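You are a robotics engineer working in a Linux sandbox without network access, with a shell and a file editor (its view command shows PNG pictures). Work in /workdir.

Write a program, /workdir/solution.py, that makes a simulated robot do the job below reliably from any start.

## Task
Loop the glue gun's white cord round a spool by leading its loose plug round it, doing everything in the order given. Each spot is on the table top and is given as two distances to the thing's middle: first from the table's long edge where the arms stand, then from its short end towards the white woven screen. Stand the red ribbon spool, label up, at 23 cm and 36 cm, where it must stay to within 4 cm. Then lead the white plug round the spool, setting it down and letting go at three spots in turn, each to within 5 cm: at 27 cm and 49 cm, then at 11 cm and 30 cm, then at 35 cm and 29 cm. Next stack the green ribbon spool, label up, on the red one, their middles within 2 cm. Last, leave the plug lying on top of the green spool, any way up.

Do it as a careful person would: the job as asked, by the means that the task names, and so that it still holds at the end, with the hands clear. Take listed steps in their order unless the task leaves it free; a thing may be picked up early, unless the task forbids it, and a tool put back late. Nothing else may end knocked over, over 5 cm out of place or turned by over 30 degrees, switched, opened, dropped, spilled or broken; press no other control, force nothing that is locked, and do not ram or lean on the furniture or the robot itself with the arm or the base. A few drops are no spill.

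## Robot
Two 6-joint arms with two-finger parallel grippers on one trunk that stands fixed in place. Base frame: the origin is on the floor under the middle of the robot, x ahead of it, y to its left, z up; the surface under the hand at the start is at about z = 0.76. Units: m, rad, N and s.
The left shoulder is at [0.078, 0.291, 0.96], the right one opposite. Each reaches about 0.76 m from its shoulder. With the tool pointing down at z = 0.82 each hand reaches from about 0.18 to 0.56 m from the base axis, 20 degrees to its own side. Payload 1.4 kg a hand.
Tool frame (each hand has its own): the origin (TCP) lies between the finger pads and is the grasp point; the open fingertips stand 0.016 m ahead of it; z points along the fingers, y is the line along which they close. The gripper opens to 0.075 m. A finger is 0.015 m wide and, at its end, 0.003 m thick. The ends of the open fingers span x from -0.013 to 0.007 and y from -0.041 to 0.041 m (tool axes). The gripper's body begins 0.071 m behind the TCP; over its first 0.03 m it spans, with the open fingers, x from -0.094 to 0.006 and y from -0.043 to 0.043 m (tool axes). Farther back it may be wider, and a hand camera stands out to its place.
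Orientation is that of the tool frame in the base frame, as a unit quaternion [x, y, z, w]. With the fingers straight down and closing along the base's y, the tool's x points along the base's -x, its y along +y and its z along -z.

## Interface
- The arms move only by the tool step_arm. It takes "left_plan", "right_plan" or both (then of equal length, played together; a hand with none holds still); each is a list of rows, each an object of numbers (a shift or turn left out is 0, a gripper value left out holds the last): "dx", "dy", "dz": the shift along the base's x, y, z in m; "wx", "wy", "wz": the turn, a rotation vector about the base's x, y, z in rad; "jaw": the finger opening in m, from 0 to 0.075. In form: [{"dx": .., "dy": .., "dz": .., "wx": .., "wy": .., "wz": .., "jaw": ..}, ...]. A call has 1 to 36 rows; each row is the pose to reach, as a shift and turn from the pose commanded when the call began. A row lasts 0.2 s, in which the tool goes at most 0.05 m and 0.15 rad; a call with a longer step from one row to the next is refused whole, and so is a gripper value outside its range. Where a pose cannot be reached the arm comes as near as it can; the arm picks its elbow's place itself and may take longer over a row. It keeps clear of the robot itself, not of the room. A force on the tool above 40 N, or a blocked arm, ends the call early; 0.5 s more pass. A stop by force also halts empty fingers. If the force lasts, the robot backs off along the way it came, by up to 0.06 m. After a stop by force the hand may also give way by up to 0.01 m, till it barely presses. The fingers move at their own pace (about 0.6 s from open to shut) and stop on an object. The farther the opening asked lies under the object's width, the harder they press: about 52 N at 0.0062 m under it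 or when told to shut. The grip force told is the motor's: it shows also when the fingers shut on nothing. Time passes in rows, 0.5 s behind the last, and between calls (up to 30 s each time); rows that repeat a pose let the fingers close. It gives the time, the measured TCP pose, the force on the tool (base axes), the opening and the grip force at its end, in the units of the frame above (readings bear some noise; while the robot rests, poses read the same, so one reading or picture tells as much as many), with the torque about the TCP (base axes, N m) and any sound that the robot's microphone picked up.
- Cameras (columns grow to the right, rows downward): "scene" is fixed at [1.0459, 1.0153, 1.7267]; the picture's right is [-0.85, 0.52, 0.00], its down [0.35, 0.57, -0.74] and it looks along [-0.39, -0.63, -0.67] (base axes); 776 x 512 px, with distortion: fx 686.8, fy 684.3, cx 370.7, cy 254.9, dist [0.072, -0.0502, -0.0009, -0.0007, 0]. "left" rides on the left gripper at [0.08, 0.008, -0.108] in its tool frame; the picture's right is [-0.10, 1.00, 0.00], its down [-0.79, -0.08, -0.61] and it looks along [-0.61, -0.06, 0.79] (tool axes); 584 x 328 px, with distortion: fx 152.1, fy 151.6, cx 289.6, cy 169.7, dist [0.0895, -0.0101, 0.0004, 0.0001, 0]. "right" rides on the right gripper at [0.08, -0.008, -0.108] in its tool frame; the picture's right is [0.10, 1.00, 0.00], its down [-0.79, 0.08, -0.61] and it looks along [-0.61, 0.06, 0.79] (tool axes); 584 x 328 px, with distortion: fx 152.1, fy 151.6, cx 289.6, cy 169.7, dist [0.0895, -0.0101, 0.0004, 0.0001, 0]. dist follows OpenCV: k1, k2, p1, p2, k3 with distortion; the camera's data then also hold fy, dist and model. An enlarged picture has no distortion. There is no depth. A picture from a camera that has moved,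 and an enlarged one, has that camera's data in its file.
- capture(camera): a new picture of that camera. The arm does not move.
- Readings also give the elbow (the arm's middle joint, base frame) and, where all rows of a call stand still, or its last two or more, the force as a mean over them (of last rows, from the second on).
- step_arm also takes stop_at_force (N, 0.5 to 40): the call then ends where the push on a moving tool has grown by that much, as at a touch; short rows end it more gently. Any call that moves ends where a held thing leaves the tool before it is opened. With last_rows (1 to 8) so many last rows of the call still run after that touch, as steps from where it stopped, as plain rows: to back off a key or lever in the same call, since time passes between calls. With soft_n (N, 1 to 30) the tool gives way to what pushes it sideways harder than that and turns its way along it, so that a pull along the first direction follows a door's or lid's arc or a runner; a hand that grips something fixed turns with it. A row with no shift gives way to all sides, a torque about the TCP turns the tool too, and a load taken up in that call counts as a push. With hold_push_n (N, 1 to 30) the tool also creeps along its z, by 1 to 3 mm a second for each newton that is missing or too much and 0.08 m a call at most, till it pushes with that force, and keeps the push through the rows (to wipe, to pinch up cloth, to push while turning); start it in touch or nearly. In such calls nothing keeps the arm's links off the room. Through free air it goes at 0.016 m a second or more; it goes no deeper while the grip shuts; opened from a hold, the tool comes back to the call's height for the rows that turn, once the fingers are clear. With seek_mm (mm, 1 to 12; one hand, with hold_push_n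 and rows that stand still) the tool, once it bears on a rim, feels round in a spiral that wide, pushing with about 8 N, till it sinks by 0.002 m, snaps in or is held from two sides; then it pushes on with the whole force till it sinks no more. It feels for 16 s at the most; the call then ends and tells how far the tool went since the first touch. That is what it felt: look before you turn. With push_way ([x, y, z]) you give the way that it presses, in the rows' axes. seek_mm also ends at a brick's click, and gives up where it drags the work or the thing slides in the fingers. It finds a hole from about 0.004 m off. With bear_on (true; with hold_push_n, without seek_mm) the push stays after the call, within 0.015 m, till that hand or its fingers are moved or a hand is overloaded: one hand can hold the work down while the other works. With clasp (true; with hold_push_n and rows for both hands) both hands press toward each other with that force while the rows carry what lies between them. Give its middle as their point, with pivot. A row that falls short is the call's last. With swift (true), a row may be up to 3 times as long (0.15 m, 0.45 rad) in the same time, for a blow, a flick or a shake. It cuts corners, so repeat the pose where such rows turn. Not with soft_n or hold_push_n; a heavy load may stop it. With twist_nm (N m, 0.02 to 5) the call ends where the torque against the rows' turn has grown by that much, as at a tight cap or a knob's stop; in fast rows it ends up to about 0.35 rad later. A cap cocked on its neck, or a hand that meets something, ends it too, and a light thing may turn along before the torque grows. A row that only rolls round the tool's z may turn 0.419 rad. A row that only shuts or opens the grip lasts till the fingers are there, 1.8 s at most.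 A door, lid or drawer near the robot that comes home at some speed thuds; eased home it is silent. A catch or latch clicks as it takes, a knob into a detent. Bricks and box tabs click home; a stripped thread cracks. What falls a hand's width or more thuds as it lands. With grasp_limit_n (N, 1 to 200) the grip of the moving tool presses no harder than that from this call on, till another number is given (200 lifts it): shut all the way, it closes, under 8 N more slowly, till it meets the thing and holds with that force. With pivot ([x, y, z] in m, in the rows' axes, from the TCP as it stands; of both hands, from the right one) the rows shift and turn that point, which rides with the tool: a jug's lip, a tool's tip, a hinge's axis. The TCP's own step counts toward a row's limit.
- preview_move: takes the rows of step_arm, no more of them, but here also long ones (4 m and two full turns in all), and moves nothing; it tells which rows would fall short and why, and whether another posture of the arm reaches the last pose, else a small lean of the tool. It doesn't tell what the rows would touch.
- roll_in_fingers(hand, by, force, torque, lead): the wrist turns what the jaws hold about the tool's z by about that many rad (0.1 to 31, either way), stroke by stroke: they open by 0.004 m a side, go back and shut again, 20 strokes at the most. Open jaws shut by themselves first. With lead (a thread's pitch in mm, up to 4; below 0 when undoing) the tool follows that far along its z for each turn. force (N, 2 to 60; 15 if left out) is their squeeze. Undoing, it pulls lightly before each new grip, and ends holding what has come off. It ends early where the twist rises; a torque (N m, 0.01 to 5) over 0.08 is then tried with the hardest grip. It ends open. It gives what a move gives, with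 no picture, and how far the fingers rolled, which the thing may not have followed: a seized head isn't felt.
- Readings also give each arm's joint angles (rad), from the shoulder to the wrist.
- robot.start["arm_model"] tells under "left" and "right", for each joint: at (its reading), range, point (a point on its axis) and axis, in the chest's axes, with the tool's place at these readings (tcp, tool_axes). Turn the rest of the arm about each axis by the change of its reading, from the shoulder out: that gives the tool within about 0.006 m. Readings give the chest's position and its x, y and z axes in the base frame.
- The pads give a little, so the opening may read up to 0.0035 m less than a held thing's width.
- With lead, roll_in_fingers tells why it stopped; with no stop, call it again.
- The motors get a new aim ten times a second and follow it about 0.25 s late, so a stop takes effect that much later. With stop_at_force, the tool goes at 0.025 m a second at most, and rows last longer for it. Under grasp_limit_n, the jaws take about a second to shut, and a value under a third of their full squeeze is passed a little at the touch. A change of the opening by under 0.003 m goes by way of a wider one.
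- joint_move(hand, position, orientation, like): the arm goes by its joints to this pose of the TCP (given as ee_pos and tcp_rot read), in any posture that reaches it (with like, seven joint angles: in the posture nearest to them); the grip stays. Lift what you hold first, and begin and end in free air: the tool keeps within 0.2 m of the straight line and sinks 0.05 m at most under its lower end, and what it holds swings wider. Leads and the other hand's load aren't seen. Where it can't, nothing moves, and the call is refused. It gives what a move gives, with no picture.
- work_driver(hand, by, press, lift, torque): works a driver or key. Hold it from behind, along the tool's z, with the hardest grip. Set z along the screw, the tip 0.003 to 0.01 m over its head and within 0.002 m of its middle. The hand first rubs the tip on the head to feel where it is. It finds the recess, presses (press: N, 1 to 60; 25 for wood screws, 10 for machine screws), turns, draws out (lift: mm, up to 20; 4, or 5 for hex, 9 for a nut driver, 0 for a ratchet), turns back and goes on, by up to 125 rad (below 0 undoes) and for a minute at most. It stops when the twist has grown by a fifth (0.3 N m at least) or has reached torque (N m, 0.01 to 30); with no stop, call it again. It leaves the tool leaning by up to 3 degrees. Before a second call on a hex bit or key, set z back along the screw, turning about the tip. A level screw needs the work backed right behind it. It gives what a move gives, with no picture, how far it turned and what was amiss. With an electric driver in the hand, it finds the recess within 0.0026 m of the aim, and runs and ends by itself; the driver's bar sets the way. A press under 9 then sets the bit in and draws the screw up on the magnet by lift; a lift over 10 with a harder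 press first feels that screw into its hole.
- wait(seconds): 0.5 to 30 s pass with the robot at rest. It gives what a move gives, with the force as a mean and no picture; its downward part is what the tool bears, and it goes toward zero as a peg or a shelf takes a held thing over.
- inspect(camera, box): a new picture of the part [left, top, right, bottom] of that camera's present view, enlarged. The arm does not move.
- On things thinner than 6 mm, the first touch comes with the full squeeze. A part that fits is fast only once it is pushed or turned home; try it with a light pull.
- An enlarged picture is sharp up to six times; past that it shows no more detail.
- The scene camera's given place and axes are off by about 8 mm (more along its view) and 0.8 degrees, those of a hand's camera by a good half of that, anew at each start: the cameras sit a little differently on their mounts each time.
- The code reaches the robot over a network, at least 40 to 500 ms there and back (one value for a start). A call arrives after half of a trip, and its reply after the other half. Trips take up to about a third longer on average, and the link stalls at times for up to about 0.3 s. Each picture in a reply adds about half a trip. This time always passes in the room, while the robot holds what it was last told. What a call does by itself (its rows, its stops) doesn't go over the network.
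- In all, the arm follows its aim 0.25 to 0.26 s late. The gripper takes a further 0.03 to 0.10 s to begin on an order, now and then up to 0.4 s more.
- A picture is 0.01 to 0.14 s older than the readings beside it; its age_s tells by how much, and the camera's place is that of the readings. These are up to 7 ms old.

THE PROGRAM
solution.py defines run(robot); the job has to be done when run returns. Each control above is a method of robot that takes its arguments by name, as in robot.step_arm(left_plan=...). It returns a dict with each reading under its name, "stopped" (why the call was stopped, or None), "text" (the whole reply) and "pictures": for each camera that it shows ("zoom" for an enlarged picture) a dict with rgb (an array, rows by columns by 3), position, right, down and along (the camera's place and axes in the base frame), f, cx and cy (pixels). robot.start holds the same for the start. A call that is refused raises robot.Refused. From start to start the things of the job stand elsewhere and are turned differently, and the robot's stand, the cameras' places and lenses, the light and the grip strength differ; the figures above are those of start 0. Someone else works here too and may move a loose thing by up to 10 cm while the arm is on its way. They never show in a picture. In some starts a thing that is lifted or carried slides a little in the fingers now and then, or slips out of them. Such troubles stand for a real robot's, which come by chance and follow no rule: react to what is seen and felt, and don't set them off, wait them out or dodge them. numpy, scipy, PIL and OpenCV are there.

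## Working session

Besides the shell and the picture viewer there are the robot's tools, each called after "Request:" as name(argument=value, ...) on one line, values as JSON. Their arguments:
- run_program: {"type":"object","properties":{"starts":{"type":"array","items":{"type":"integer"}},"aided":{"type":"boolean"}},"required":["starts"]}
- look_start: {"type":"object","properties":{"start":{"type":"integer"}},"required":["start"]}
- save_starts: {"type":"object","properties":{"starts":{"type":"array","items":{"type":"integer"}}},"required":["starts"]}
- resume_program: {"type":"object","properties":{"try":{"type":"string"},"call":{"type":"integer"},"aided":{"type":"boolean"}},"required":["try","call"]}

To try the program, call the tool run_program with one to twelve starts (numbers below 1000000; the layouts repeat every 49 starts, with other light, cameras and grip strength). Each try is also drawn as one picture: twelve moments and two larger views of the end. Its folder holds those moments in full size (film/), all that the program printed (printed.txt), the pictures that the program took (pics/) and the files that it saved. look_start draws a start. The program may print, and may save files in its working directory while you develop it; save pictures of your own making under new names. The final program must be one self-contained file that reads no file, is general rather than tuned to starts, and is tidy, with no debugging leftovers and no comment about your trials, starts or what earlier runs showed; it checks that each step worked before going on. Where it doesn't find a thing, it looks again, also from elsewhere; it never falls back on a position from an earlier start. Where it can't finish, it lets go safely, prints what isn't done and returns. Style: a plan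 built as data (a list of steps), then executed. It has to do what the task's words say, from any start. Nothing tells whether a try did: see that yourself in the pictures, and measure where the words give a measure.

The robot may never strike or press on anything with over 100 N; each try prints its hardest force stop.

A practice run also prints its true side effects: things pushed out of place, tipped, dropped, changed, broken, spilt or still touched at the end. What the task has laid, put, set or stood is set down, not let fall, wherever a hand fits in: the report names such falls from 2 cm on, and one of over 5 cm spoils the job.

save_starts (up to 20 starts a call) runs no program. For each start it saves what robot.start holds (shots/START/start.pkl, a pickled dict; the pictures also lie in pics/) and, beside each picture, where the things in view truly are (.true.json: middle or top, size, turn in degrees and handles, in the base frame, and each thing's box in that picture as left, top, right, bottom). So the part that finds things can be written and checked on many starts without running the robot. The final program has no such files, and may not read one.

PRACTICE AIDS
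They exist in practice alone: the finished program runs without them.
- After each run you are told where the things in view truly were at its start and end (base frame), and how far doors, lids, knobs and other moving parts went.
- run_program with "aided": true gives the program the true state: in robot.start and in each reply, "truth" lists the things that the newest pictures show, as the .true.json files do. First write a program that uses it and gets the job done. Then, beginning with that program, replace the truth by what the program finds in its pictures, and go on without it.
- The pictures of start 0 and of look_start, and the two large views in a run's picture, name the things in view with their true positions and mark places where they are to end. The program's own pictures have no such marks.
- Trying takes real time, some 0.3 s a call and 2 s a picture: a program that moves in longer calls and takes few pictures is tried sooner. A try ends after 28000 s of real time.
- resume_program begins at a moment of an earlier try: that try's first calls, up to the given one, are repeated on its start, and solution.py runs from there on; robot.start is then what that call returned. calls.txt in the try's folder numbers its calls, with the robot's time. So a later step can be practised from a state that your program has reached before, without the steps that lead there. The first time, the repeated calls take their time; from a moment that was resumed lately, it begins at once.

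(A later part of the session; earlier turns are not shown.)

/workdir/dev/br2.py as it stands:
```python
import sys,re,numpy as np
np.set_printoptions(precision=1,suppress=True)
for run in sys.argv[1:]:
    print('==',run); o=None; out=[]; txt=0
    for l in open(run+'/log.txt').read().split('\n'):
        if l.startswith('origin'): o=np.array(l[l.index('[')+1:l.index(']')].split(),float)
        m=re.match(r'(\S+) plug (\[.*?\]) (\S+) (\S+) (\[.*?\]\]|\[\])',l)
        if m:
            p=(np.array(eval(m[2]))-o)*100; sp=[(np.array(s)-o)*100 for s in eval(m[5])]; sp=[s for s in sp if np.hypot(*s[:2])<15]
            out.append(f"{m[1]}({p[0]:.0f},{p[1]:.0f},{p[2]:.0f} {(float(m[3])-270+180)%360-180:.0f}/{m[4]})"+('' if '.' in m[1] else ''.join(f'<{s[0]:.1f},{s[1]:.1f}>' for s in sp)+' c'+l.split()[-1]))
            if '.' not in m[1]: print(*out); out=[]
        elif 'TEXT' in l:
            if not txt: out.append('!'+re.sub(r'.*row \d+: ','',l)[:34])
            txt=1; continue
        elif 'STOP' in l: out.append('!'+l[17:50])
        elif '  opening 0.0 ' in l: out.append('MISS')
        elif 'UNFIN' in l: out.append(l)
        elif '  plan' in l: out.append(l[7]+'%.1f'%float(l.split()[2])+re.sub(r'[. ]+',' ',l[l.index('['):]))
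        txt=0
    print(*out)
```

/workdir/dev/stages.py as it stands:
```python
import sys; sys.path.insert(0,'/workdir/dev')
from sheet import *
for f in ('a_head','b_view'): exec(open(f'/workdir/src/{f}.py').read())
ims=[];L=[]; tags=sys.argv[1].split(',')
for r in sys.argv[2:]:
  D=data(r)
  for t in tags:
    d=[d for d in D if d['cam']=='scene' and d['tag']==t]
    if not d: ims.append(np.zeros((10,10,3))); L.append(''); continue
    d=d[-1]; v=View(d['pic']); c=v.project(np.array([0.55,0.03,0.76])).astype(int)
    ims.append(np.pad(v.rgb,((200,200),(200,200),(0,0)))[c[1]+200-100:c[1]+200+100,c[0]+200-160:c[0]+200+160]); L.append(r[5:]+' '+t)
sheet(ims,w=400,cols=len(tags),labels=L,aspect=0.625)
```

Request:
run_program(starts=[48,6,45,11,44,13], aided=true)

```text
start 48: the program ran to its end; ended at 285 s after 200 calls; force stops 0; side effects: none; picture: runs/018_start48/film.png
truly, at the start (base frame, m): ribbon spool middle [0.502, -0.005, 0.777], turned -158.0 degrees; craft table far end top [0.55, 0.28, 0.76], turned 0.0 degrees; glue gun plug middle [0.646, 0.033, 0.78], turned -146.0 degrees; craft table top [0.66, -0.45, 0.76], turned 0.0 degrees; ribbon spool middle [0.299, -0.159, 0.777], turned -121.0 degrees; small wooden block middle [0.33, -0.28, 0.765], turned 0.0 degrees; small wooden block middle [0.25, -0.28, 0.765], turned 0.0 degrees; small wooden block middle [0.41, -0.28, 0.765], turned 0.0 degrees; craft adhesive tube middle [0.52, -0.18, 0.771], turned 90.0 degrees; adhesive tube cap middle [0.582, -0.18, 0.779], turned 90.0 degrees; small wooden block middle [0.45, -0.36, 0.765], turned 0.0 degrees; wooden plaque middle [0.55, -0.28, 0.767], turned 0.0 degrees; candle holder middle [0.318, -0.456, 0.822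], turned 0.0 degrees; round glass plate middle [0.32, -0.46, 0.762], turned 0.0 degrees; square base board middle [0.545, -0.42, 0.766], turned 0.0 degrees; wooden slat middle [0.723, -0.08, 0.773], turned 90.0 degrees
truly, at the end (base frame, m): ribbon spool middle [0.429, 0.141, 0.777], turned -145.0 degrees; craft table far end top [0.55, 0.28, 0.76], turned 0.0 degrees; glue gun plug middle [0.441, 0.236, 0.778], turned 99.0 degrees; craft table top [0.66, -0.45, 0.76], turned 0.0 degrees; ribbon spool middle [0.434, 0.134, 0.811], turned -86.0 degrees; candle holder middle [0.318, -0.456, 0.822], turned 0.0 degrees; small wooden block middle [0.25, -0.28, 0.765], turned 0.0 degrees; round glass plate middle [0.32, -0.46, 0.762], turned 0.0 degrees; small wooden block middle [0.33, -0.28, 0.765], turned 0.0 degrees; small wooden block middle [0.41, -0.28, 0.765], turned 0.0 degrees; small wooden block middle [0.45, -0.36, 0.765], turned 0.0 degrees; square base board middle [0.545, -0.42, 0.766], turned 0.0 degrees; wooden plaque middle [0.55, -0.28, 0.767], turned 0.0 degrees; craft adhesive tube middle [0.52, -0.18, 0.771], turned 90.0 degrees; paint brush middle [0.562, -0.55, 0.767], turned -17.0 degrees; adhesive tube cap middle [0.582, -0.18, 0.779], turned 90.0 degrees
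truly, parts that move: glue gun stand turns from 0 (shut) to 120 (open) degrees: -0 at the start, -0 to -0 on the way, -0 at the end; glue gun trigger turns from 0 (shut) to 20 (open) degrees: -0 at the start, -0 to -0 on the way, -0 at the end; loaded glue stick slides from 0 (shut) to 134 (open) mm: 0 at the start, 0 to 0 on the way, 0 at the end; glue gun switch slides from 0 (shut) to 9 (open) mm: 9 at the start, 9 to 9 on the way, 9 at the end

start 6: the program ran to its end; ended at 159 s after 109 calls; force stops 1, the hardest at 40 N; side effects: gun plug was dropped, not set down; picture: runs/018_start6/film.png
truly, at the start (base frame, m): ribbon spool middle [0.446, -0.087, 0.777], turned 147.0 degrees; craft table far end top [0.55, 0.28, 0.76], turned 0.0 degrees; glue gun plug middle [0.634, -0.002, 0.78], turned -72.0 degrees; craft table top [0.66, -0.45, 0.76], turned 0.0 degrees; ribbon spool middle [0.305, -0.163, 0.777], turned 79.0 degrees; candle holder middle [0.318, -0.456, 0.822], turned 0.0 degrees; round glass plate middle [0.32, -0.46, 0.762], turned 0.0 degrees; small wooden block middle [0.25, -0.28, 0.765], turned 0.0 degrees; small wooden block middle [0.33, -0.28, 0.765], turned 0.0 degrees; small wooden block middle [0.45, -0.36, 0.765], turned 0.0 degrees; small wooden block middle [0.41, -0.28, 0.765], turned 0.0 degrees; square base board middle [0.545, -0.42, 0.766], turned 0.0 degrees; wooden slat middle [0.286, -0.77, 0.773], turned 90.0 degrees; wooden slat middle [0.237, -0.77, 0.773], turned 90.0 degrees; wooden slat middle [0.337, -0.77, 0.773], turned 90.0 degrees; paint brush middle [0.562, -0.55, 0.767], turned -17.0 degrees
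truly, at the end (base frame, m): ribbon spool middle [0.435, 0.139, 0.777], turned 166.0 degrees; craft table far end top [0.55, 0.28, 0.76], turned 0.0 degrees; glue gun plug middle [0.756, -0.203, 0.778], turned 107.0 degrees; craft table top [0.66, -0.45, 0.76], turned 0.0 degrees; ribbon spool middle [0.305, -0.163, 0.777], turned 79.0 degrees; small wooden block middle [0.33, -0.28, 0.765], turned 0.0 degrees; small wooden block middle [0.411, -0.281, 0.765], turned -1.0 degrees; craft adhesive tube middle [0.52, -0.18, 0.771], turned 90.0 degrees; small wooden block middle [0.25, -0.28, 0.765], turned 0.0 degrees; adhesive tube cap middle [0.583, -0.18, 0.779], turned 90.0 degrees; small wooden block middle [0.45, -0.36, 0.765], turned 0.0 degrees; wooden plaque middle [0.55, -0.28, 0.767], turned 0.0 degrees; candle holder middle [0.318, -0.456, 0.822], turned 0.0 degrees; round glass plate middle [0.32, -0.46, 0.762], turned 0.0 degrees; square base board middle [0.545, -0.42, 0.766], turned 0.0 degrees; glue gun cord middle [0.712, -0.054, 0.78]
truly, parts that move: glue gun stand turns from 0 (shut) to 120 (open) degrees: -0 at the start, -0 to -0 on the way, -0 at the end; glue gun trigger turns from 0 (shut) to 20 (open) degrees: -0 at the start, -0 to -0 on the way, -0 at the end; loaded glue stick slides from 0 (shut) to 134 (open) mm: 0 at the start, 0 to 0 on the way, 0 at the end

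start 45: the program ran to its end; ended at 279 s after 209 calls; force stops 0; side effects: none; picture: runs/018_start45/film.png
truly, at the start (base frame, m): ribbon spool middle [0.455, -0.03, 0.777], turned 78.0 degrees; craft table far end top [0.55, 0.28, 0.76], turned 0.0 degrees; glue gun plug middle [0.61, -0.012, 0.78], turned -23.0 degrees; craft table top [0.66, -0.45, 0.76], turned 0.0 degrees; ribbon spool middle [0.308, -0.087, 0.777], turned -103.0 degrees; small wooden block middle [0.33, -0.28, 0.765], turned 0.0 degrees; small wooden block middle [0.25, -0.28, 0.765], turned 0.0 degrees; small wooden block middle [0.41, -0.28, 0.765], turned 0.0 degrees; craft adhesive tube middle [0.52, -0.18, 0.771], turned 90.0 degrees; adhesive tube cap middle [0.582, -0.18, 0.779], turned 90.0 degrees; small wooden block middle [0.45, -0.36, 0.765], turned 0.0 degrees; wooden plaque middle [0.55, -0.28, 0.767], turned 0.0 degrees; candle holder middle [0.318, -0.456, 0.822], turned 0.0 degrees; round glass plate middle [0.32, -0.46, 0.762], turned 0.0 degrees; square base board middle [0.545, -0.42, 0.766], turned 0.0 degrees
truly, at the end (base frame, m): ribbon spool middle [0.609, 0.208, 0.777], turned 126.0 degrees; craft table far end top [0.55, 0.28, 0.76], turned 0.0 degrees; glue gun plug middle [0.624, 0.195, 0.814], turned -82.0 degrees; craft table top [0.66, -0.45, 0.76], turned 0.0 degrees; ribbon spool middle [0.674, 0.233, 0.795], turned -65.0 degrees; candle holder middle [0.318, -0.456, 0.822], turned 0.0 degrees; small wooden block middle [0.25, -0.28, 0.765], turned 0.0 degrees; small wooden block middle [0.33, -0.28, 0.765], turned 0.0 degrees; round glass plate middle [0.32, -0.46, 0.762], turned 0.0 degrees; small wooden block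 middle [0.41, -0.28, 0.765], turned 0.0 degrees; small wooden block middle [0.45, -0.36, 0.765], turned 0.0 degrees; square base board middle [0.545, -0.42, 0.766], turned 0.0 degrees; wooden plaque middle [0.55, -0.28, 0.767], turned 0.0 degrees; craft adhesive tube middle [0.52, -0.18, 0.771], turned 90.0 degrees; paint brush middle [0.562, -0.55, 0.767], turned -17.0 degrees; adhesive tube cap middle [0.582, -0.18, 0.779], turned 90.0 degrees
truly, parts that move: glue gun stand turns from 0 (shut) to 120 (open) degrees: -0 at the start, -0 to -0 on the way, -0 at the end; glue gun trigger turns from 0 (shut) to 20 (open) degrees: -0 at the start, -0 to -0 on the way, -0 at the end; loaded glue stick slides from 0 (shut) to 134 (open) mm: 0 at the start, 0 to 0 on the way, 0 at the end

start 11: the program ran to its end; ended at 340 s after 207 calls; force stops 0; side effects: ribbon was dropped, not set down; ribbon spool was let fall 5 cm into its place; picture: runs/018_start11/film.png
truly, at the start (base frame, m): ribbon spool middle [0.509, -0.083, 0.777], turned -88.0 degrees; craft table far end top [0.6, 0.18, 0.76], turned 0.0 degrees; glue gun plug middle [0.611, -0.067, 0.78], turned 5.0 degrees; craft table top [0.71, -0.55, 0.76], turned 0.0 degrees; ribbon spool middle [0.34, -0.191, 0.777], turned -47.0 degrees; small wooden block middle [0.3, -0.38, 0.765], turned 0.0 degrees; small wooden block middle [0.38, -0.38, 0.765], turned 0.0 degrees; small wooden block middle [0.46, -0.38, 0.765], turned 0.0 degrees; craft adhesive tube middle [0.57, -0.28, 0.771], turned 90.0 degrees; adhesive tube cap middle [0.632, -0.28, 0.779], turned 90.0 degrees; small wooden block middle [0.5, -0.46, 0.765], turned 0.0 degrees; wooden plaque middle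 [0.6, -0.38, 0.767], turned 0.0 degrees; candle holder middle [0.368, -0.556, 0.822], turned 0.0 degrees; round glass plate middle [0.37, -0.56, 0.762], turned 0.0 degrees
truly, at the end (base frame, m): ribbon spool middle [0.365, 0.213, 0.777], turned -23.0 degrees; craft table far end top [0.6, 0.18, 0.76], turned 0.0 degrees; glue gun plug middle [0.524, -0.025, 0.78], turned -21.0 degrees; craft table top [0.71, -0.55, 0.76], turned 0.0 degrees; ribbon spool middle [0.481, 0.036, 0.777], turned -29.0 degrees; small wooden block middle [0.3, -0.38, 0.765], turned 0.0 degrees; small wooden block middle [0.38, -0.38, 0.765], turned 0.0 degrees; candle holder middle [0.368, -0.556, 0.822], turned 0.0 degrees; small wooden block middle [0.46, -0.38, 0.765], turned 0.0 degrees; round glass plate middle [0.37, -0.56, 0.762], turned 0.0 degrees; small wooden block middle [0.5, -0.46, 0.765], turned 0.0 degrees; craft adhesive tube middle [0.57, -0.28, 0.771], turned 90.0 degrees; wooden plaque middle [0.6, -0.38, 0.767], turned 0.0 degrees; square base board middle [0.595, -0.52, 0.766], turned 0.0 degrees; adhesive tube cap middle [0.632, -0.28, 0.779], turned 90.0 degrees
truly, parts that move: glue gun stand turns from 0 (shut) to 120 (open) degrees: -0 at the start, -0 to -0 on the way, -0 at the end; glue gun trigger turns from 0 (shut) to 20 (open) degrees: -0 at the start, -0 to -0 on the way, -0 at the end; loaded glue stick slides from 0 (shut) to 134 (open) mm: 0 at the start, 0 to 0 on the way, 0 at the end; glue gun switch slides from 0 (shut) to 9 (open) mm: 9 at the start, 9 to 9 on the way, 9 at the end

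start 44: the program ran to its end; ended at 271 s after 189 calls; force stops 0; side effects: none; picture: runs/018_start44/film.png
truly, at the start (base frame, m): ribbon spool middle [0.459, -0.05, 0.777], turned 108.0 degrees; craft table far end top [0.55, 0.23, 0.76], turned 0.0 degrees; glue gun plug middle [0.633, -0.018, 0.78], turned 123.0 degrees; craft table top [0.66, -0.5, 0.76], turned 0.0 degrees; ribbon spool middle [0.32, -0.228, 0.777], turned 25.0 degrees; small wooden block middle [0.33, -0.33, 0.765], turned 0.0 degrees; small wooden block middle [0.25, -0.33, 0.765], turned 0.0 degrees; small wooden block middle [0.41, -0.33, 0.765], turned 0.0 degrees; craft adhesive tube middle [0.52, -0.23, 0.771], turned 90.0 degrees; adhesive tube cap middle [0.582, -0.23, 0.779], turned 90.0 degrees; wooden plaque middle [0.55, -0.33, 0.767], turned 0.0 degrees; small wooden block middle [0.45, -0.41, 0.765], turned 0.0 degrees; candle holder middle [0.318, -0.506, 0.822], turned 0.0 degrees; round glass plate middle [0.32, -0.51, 0.762], turned 0.0 degrees
truly, at the end (base frame, m): ribbon spool middle [0.46, 0.1, 0.777], turned 120.0 degrees; craft table far end top [0.55, 0.23, 0.76], turned 0.0 degrees; glue gun plug middle [0.543, 0.171, 0.778], turned 20.0 degrees; craft table top [0.66, -0.5, 0.76], turned 0.0 degrees; ribbon spool middle [0.452, 0.095, 0.811], turned 50.0 degrees; candle holder middle [0.318, -0.506, 0.822], turned 0.0 degrees; small wooden block middle [0.25, -0.33, 0.765], turned 0.0 degrees; small wooden block middle [0.33, -0.33, 0.765], turned 0.0 degrees; round glass plate middle [0.32, -0.51, 0.762], turned 0.0 degrees; small wooden block middle [0.41, -0.33, 0.765], turned 0.0 degrees; small wooden block middle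 [0.45, -0.41, 0.765], turned 0.0 degrees; wooden plaque middle [0.55, -0.33, 0.767], turned 0.0 degrees; craft adhesive tube middle [0.52, -0.23, 0.771], turned 90.0 degrees; square base board middle [0.545, -0.47, 0.766], turned 0.0 degrees; adhesive tube cap middle [0.582, -0.23, 0.779], turned 90.0 degrees; paint brush middle [0.562, -0.6, 0.767], turned -17.0 degrees
truly, parts that move: loaded glue stick slides from 0 (shut) to 134 (open) mm: 0 at the start, 0 to 0 on the way, 0 at the end; glue gun stand turns from 0 (shut) to 120 (open) degrees: -0 at the start, -0 to -0 on the way, -0 at the end; glue gun trigger turns from 0 (shut) to 20 (open) degrees: -0 at the start, -0 to -0 on the way, -0 at the end

start 13: the program ran to its end; ended at 334 s after 202 calls; force stops 0; side effects: none; picture: runs/018_start13/film.png
truly, at the start (base frame, m): ribbon spool middle [0.535, -0.181, 0.777], turned 155.0 degrees; craft table far end top [0.55, 0.18, 0.76], turned 0.0 degrees; glue gun plug middle [0.6, -0.055, 0.78], turned 53.0 degrees; craft table top [0.66, -0.55, 0.76], turned 0.0 degrees; ribbon spool middle [0.257, -0.219, 0.777], turned 45.0 degrees; candle holder middle [0.318, -0.556, 0.822], turned 0.0 degrees; round glass plate middle [0.32, -0.56, 0.762], turned 0.0 degrees; small wooden block middle [0.25, -0.38, 0.765], turned 0.0 degrees; small wooden block middle [0.33, -0.38, 0.765], turned 0.0 degrees; small wooden block middle [0.41, -0.38, 0.765], turned 0.0 degrees; small wooden block middle [0.45, -0.46, 0.765], turned 0.0 degrees; square base board middle [0.545, -0.52, 0.766], turned 0.0 degrees; wooden plaque middle [0.55, -0.38, 0.767], turned 0.0 degrees; craft adhesive tube middle [0.52, -0.28, 0.771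], turned 90.0 degrees; paint brush middle [0.562, -0.65, 0.767], turned -17.0 degrees; wooden slat middle [0.237, -0.87, 0.773], turned 90.0 degrees
truly, at the end (base frame, m): ribbon spool middle [0.504, 0.018, 0.777], turned 96.0 degrees; craft table far end top [0.55, 0.18, 0.76], turned 0.0 degrees; glue gun plug middle [0.505, 0.016, 0.844], turned -161.0 degrees; craft table top [0.66, -0.55, 0.76], turned 0.0 degrees; ribbon spool middle [0.503, 0.01, 0.811], turned 60.0 degrees; small wooden block middle [0.25, -0.38, 0.765], turned 0.0 degrees; small wooden block middle [0.33, -0.38, 0.765], turned 0.0 degrees; candle holder middle [0.318, -0.556, 0.822], turned 0.0 degrees; small wooden block middle [0.41, -0.38, 0.765], turned 0.0 degrees; round glass plate middle [0.32, -0.56, 0.762], turned 0.0 degrees; small wooden block middle [0.45, -0.46, 0.765], turned 0.0 degrees; craft adhesive tube middle [0.52, -0.28, 0.771], turned 90.0 degrees; wooden plaque middle [0.55, -0.38, 0.767], turned 0.0 degrees; square base board middle [0.545, -0.52, 0.766], turned 0.0 degrees; adhesive tube cap middle [0.582, -0.28, 0.779], turned 90.0 degrees
truly, parts that move: glue gun stand turns from 0 (shut) to 120 (open) degrees: -0 at the start, -0 to -0 on the way, -0 at the end; glue gun trigger turns from 0 (shut) to 20 (open) degrees: -0 at the start, -0 to -0 on the way, -0 at the end; loaded glue stick slides from 0 (shut) to 134 (open) mm: 0 at the start, 0 to 0 on the way, 0 at the end; glue gun switch slides from 0 (shut) to 9 (open) mm: 9 at the start, 9 to 9 on the way, 9 at the end
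```

```bash
cd /workdir; python3 dev/br2.py runs/018_start{48,6,45,11,44,13} | sed "s/\(![^!]\{20,40\}\) *\(\1 *\)*/\1/g" | cut -c1-260; python3 dev/stages.py s1,s2,s3,stacked,end runs/018_start{48,6,45,11,44,13}
```

```text
== runs/018_start48
start(22,-11,2 -56/0) c2
l0.5[-46 -0 -0 26 ] rinf[ -69 -29 -46 -138 ] s1.1(8,-13,4 -41/2) s1.2(-7,-14,4 -40/2) s1.3(3,-14,3 -48/1) s1(6,-15,2 -33/20)<-0.1,0.1> c74
l0.2[-29 -0 -0 -0 ] s2.1(-6,-12,2 -40/20) swept.(-15,-2,5 -71/20) s2.2(-15,-2,5 -71/20) s2.3(-15,8,4 -107/19) s2.4(-13,6,3 -106/19) s2(-13,6,2 -124/56)<-0.1,0.1> c114
l0.0[ 6 -0 -0 -0 ] s3.1(-10,12,3 -169/58) s3.2(-4,15,3 148/58) s3.3(9,10,3 134/58) s3.4(9,8,3 153/59) s3(10,9,2 154/62)<-0.1,0.1> c144
stacked(10,9,2 154/62)<-0.1,0.1><0.4,-0.6> c171
l0.0[ 6 -0 -0 -0 ] end.1(4,10,10 139/62) end.2(-2,-3,10 99/63) end.3(0,-1,10 118/63) end(1,10,2 -171/65)<-0.1,0.1><0.4,-0.6> c199

== runs/018_start6
start(20,-14,2 18/0) c2
l0.8[-52 -6 -6 -9 ] r0.5[-46 -0 -0 -26 ] s1.1(8,-14,3 6/2) s1.2(-8,-15,4 -5/1) s1.3(3,-14,3 -25/3) s1(5,-14,2 48/61)<0.5,-0.1> c67
l0.3[ 0 -0 -6 9 ] s2.1(-7,-13,3 40/57) swept.(-13,-5,5 8/60) s2.2(-13,-5,5 8/60) !stopped in row 11 (right hand): t !   TEXT heard: thu heard: thud s2.3(35,-38,2 -154/66) s2.4(33,-34,2 -163/67) s2(33,-34,2 -163/67)<0.5,-0.1> c108
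linf[ -69 -29 -46 -138 ] UNFINISHED reach
== runs/018_start45
start(18,-15,2 67/0) c2
l6.0[ 52 23 -11 129 ] r0.3[-46 -0 -0 -0 ] s1.1(9,-15,3 70/2) s1.2(-7,-16,3 65/1) s1.3(4,-14,3 52/0) s1(5,-14,2 61/11)<0.4,-0.3> c78
l0.2[ 0 -0 -6 9 ] s2.1(-7,-13,3 55/11) swept.(-15,-2,5 27/11) s2.2(-15,-2,5 27/11) s2.3(-15,9,3 -6/11) s2.4(-12,6,3 -5/11) s2(-12,3,2 24/10)<0.8,5.9> c118
l0.0[ 0 -0 -0 -9 ] s3.1(-10,12,3 -24/11) s3.2(-3,15,3 -70/11) s3.3(10,9,3 -86/12) s3.4(10,9,4 -69/11) s3(8,8,2 1/59) c148
stacked(8,8,2 1/59) c177
l0.2[-29 -0 -0 -0 ] end.1(5,10,7 -14/45) end.2(16,3,8 -53/45) end.3(18,6,8 -35/45) end(19,5,5 8/2) c208

== runs/018_start11
start(13,-11,2 95/1)<2.9,-12.3> c2
l2.2[52 11 -6 52 ] r1.3[-52 -11 -6 -43 ] s1.1(8,-14,4 77/6) s1.2(-8,-15,4 61/5) s1.3(2,-14,3 36/5) s1(8,-17,2 85/1)<0.3,0.0> c75
l2.7[ 52 6 -11 69 ] s2.1(-7,-13,2 102/6) swept.(-15,-2,5 86/6) s2.2(-15,-2,5 86/6) s2.3(-15,8,4 63/7) s2.4(-12,6,4 78/4) s2(-10,7,2 79/3) c112
l0.3[-23 -6 -0 -17 ] s3.1(-10,12,3 27/4) s3.2(-3,14,4 -21/5) s3.3(10,9,4 -39/5) s3.4(10,8,4 -24/4) s3(12,6,2 47/0) c144
stacked(12,6,2 47/0)<0.1,-0.4> c175
l1.0[-40 -0 -6 -26 ] end.1(5,9,10 18/1) end.2(-2,-4,10 -26/2) end.3(0,-1,11 -15/1) end(4,-6,2 69/2)<0.1,-0.4> c206

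== runs/018_start44
start(20,-11,2 -147/0)<2.9,-14.0> c2
l2.5[ 57 -6 17 -60 ] r0.4[40 -0 -0 17 ] s1.1(8,-15,3 -142/1) s1.2(-8,-16,4 -141/1) s1.3(3,-14,3 -151/1) s1(4,-14,2 -131/2)<0.5,0.0> c57
l1.1[-11 -0 11 43 ] s2.1(-7,-13,3 -128/2) swept.(-16,-2,5 -149/3) s2.2(-16,-2,5 -149/3) s2.3(-15,9,3 -176/3) s2.4(-12,6,4 -168/4) s2(-12,6,2 -173/2)<0.5,0.0> c98
l0.0[ 6 -0 -0 -0 ] s3.1(-10,12,3 138/3) s3.2(-3,14,3 93/3) s3.3(10,9,3 78/3) s3.4(11,8,3 98/3) s3(10,9,2 99/31)<2.5,0.6> c129
stacked(10,9,2 99/38)<2.6,0.7><1.9,0.2> c158
l0.0[ 0 -0 -0 -0 ] end.1(5,10,10 79/37) end.2(-0,-2,10 39/37) end.3(2,1,10 58/37) end(11,8,2 110/27)<3.0,1.0><2.2,0.5> c188

== runs/018_start13
start(17,-10,2 143/1) c2
l0.5[40 -0 -0 -0 ] r0.6[29 -0 -6 9 ] s1.1(8,-14,3 141/4) s1.2(-8,-14,3 136/4) s1.3(3,-14,3 122/3) s1(4,-14,2 133/4)<0.1,-0.7> c71
l0.3[ 29 -0 -0 -17 ] s2.1(-7,-12,2 116/6) swept.(-14,-4,5 80/6) s2.2(-14,-4,5 80/6) s2.3(-15,6,2 45/41) s2.4(-14,5,2 43/39) s2(-13,5,2 46/47)<-0.7,4.3> c108
l0.1[-11 -0 -0 -0 ] s3.1(-10,12,3 2/26) s3.2(-3,15,4 -43/26) s3.3(10,10,4 -57/26) s3.4(10,9,4 -38/26) s3(8,10,2 -51/49)<7.3,-2.2> c141
!the arm would meet the robot's bod stacked(8,10,2 -51/49)<7.3,-2.2><7.0,-2.8> c171
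l0.2[-23 -0 -0 17 ] end.1(5,11,9 -59/47) end.2(5,-5,10 -94/46) end.3(7,-2,9 -72/46) end(8,-2,8 -71/49)<7.4,-2.2><7.3,-3.0> c201
```

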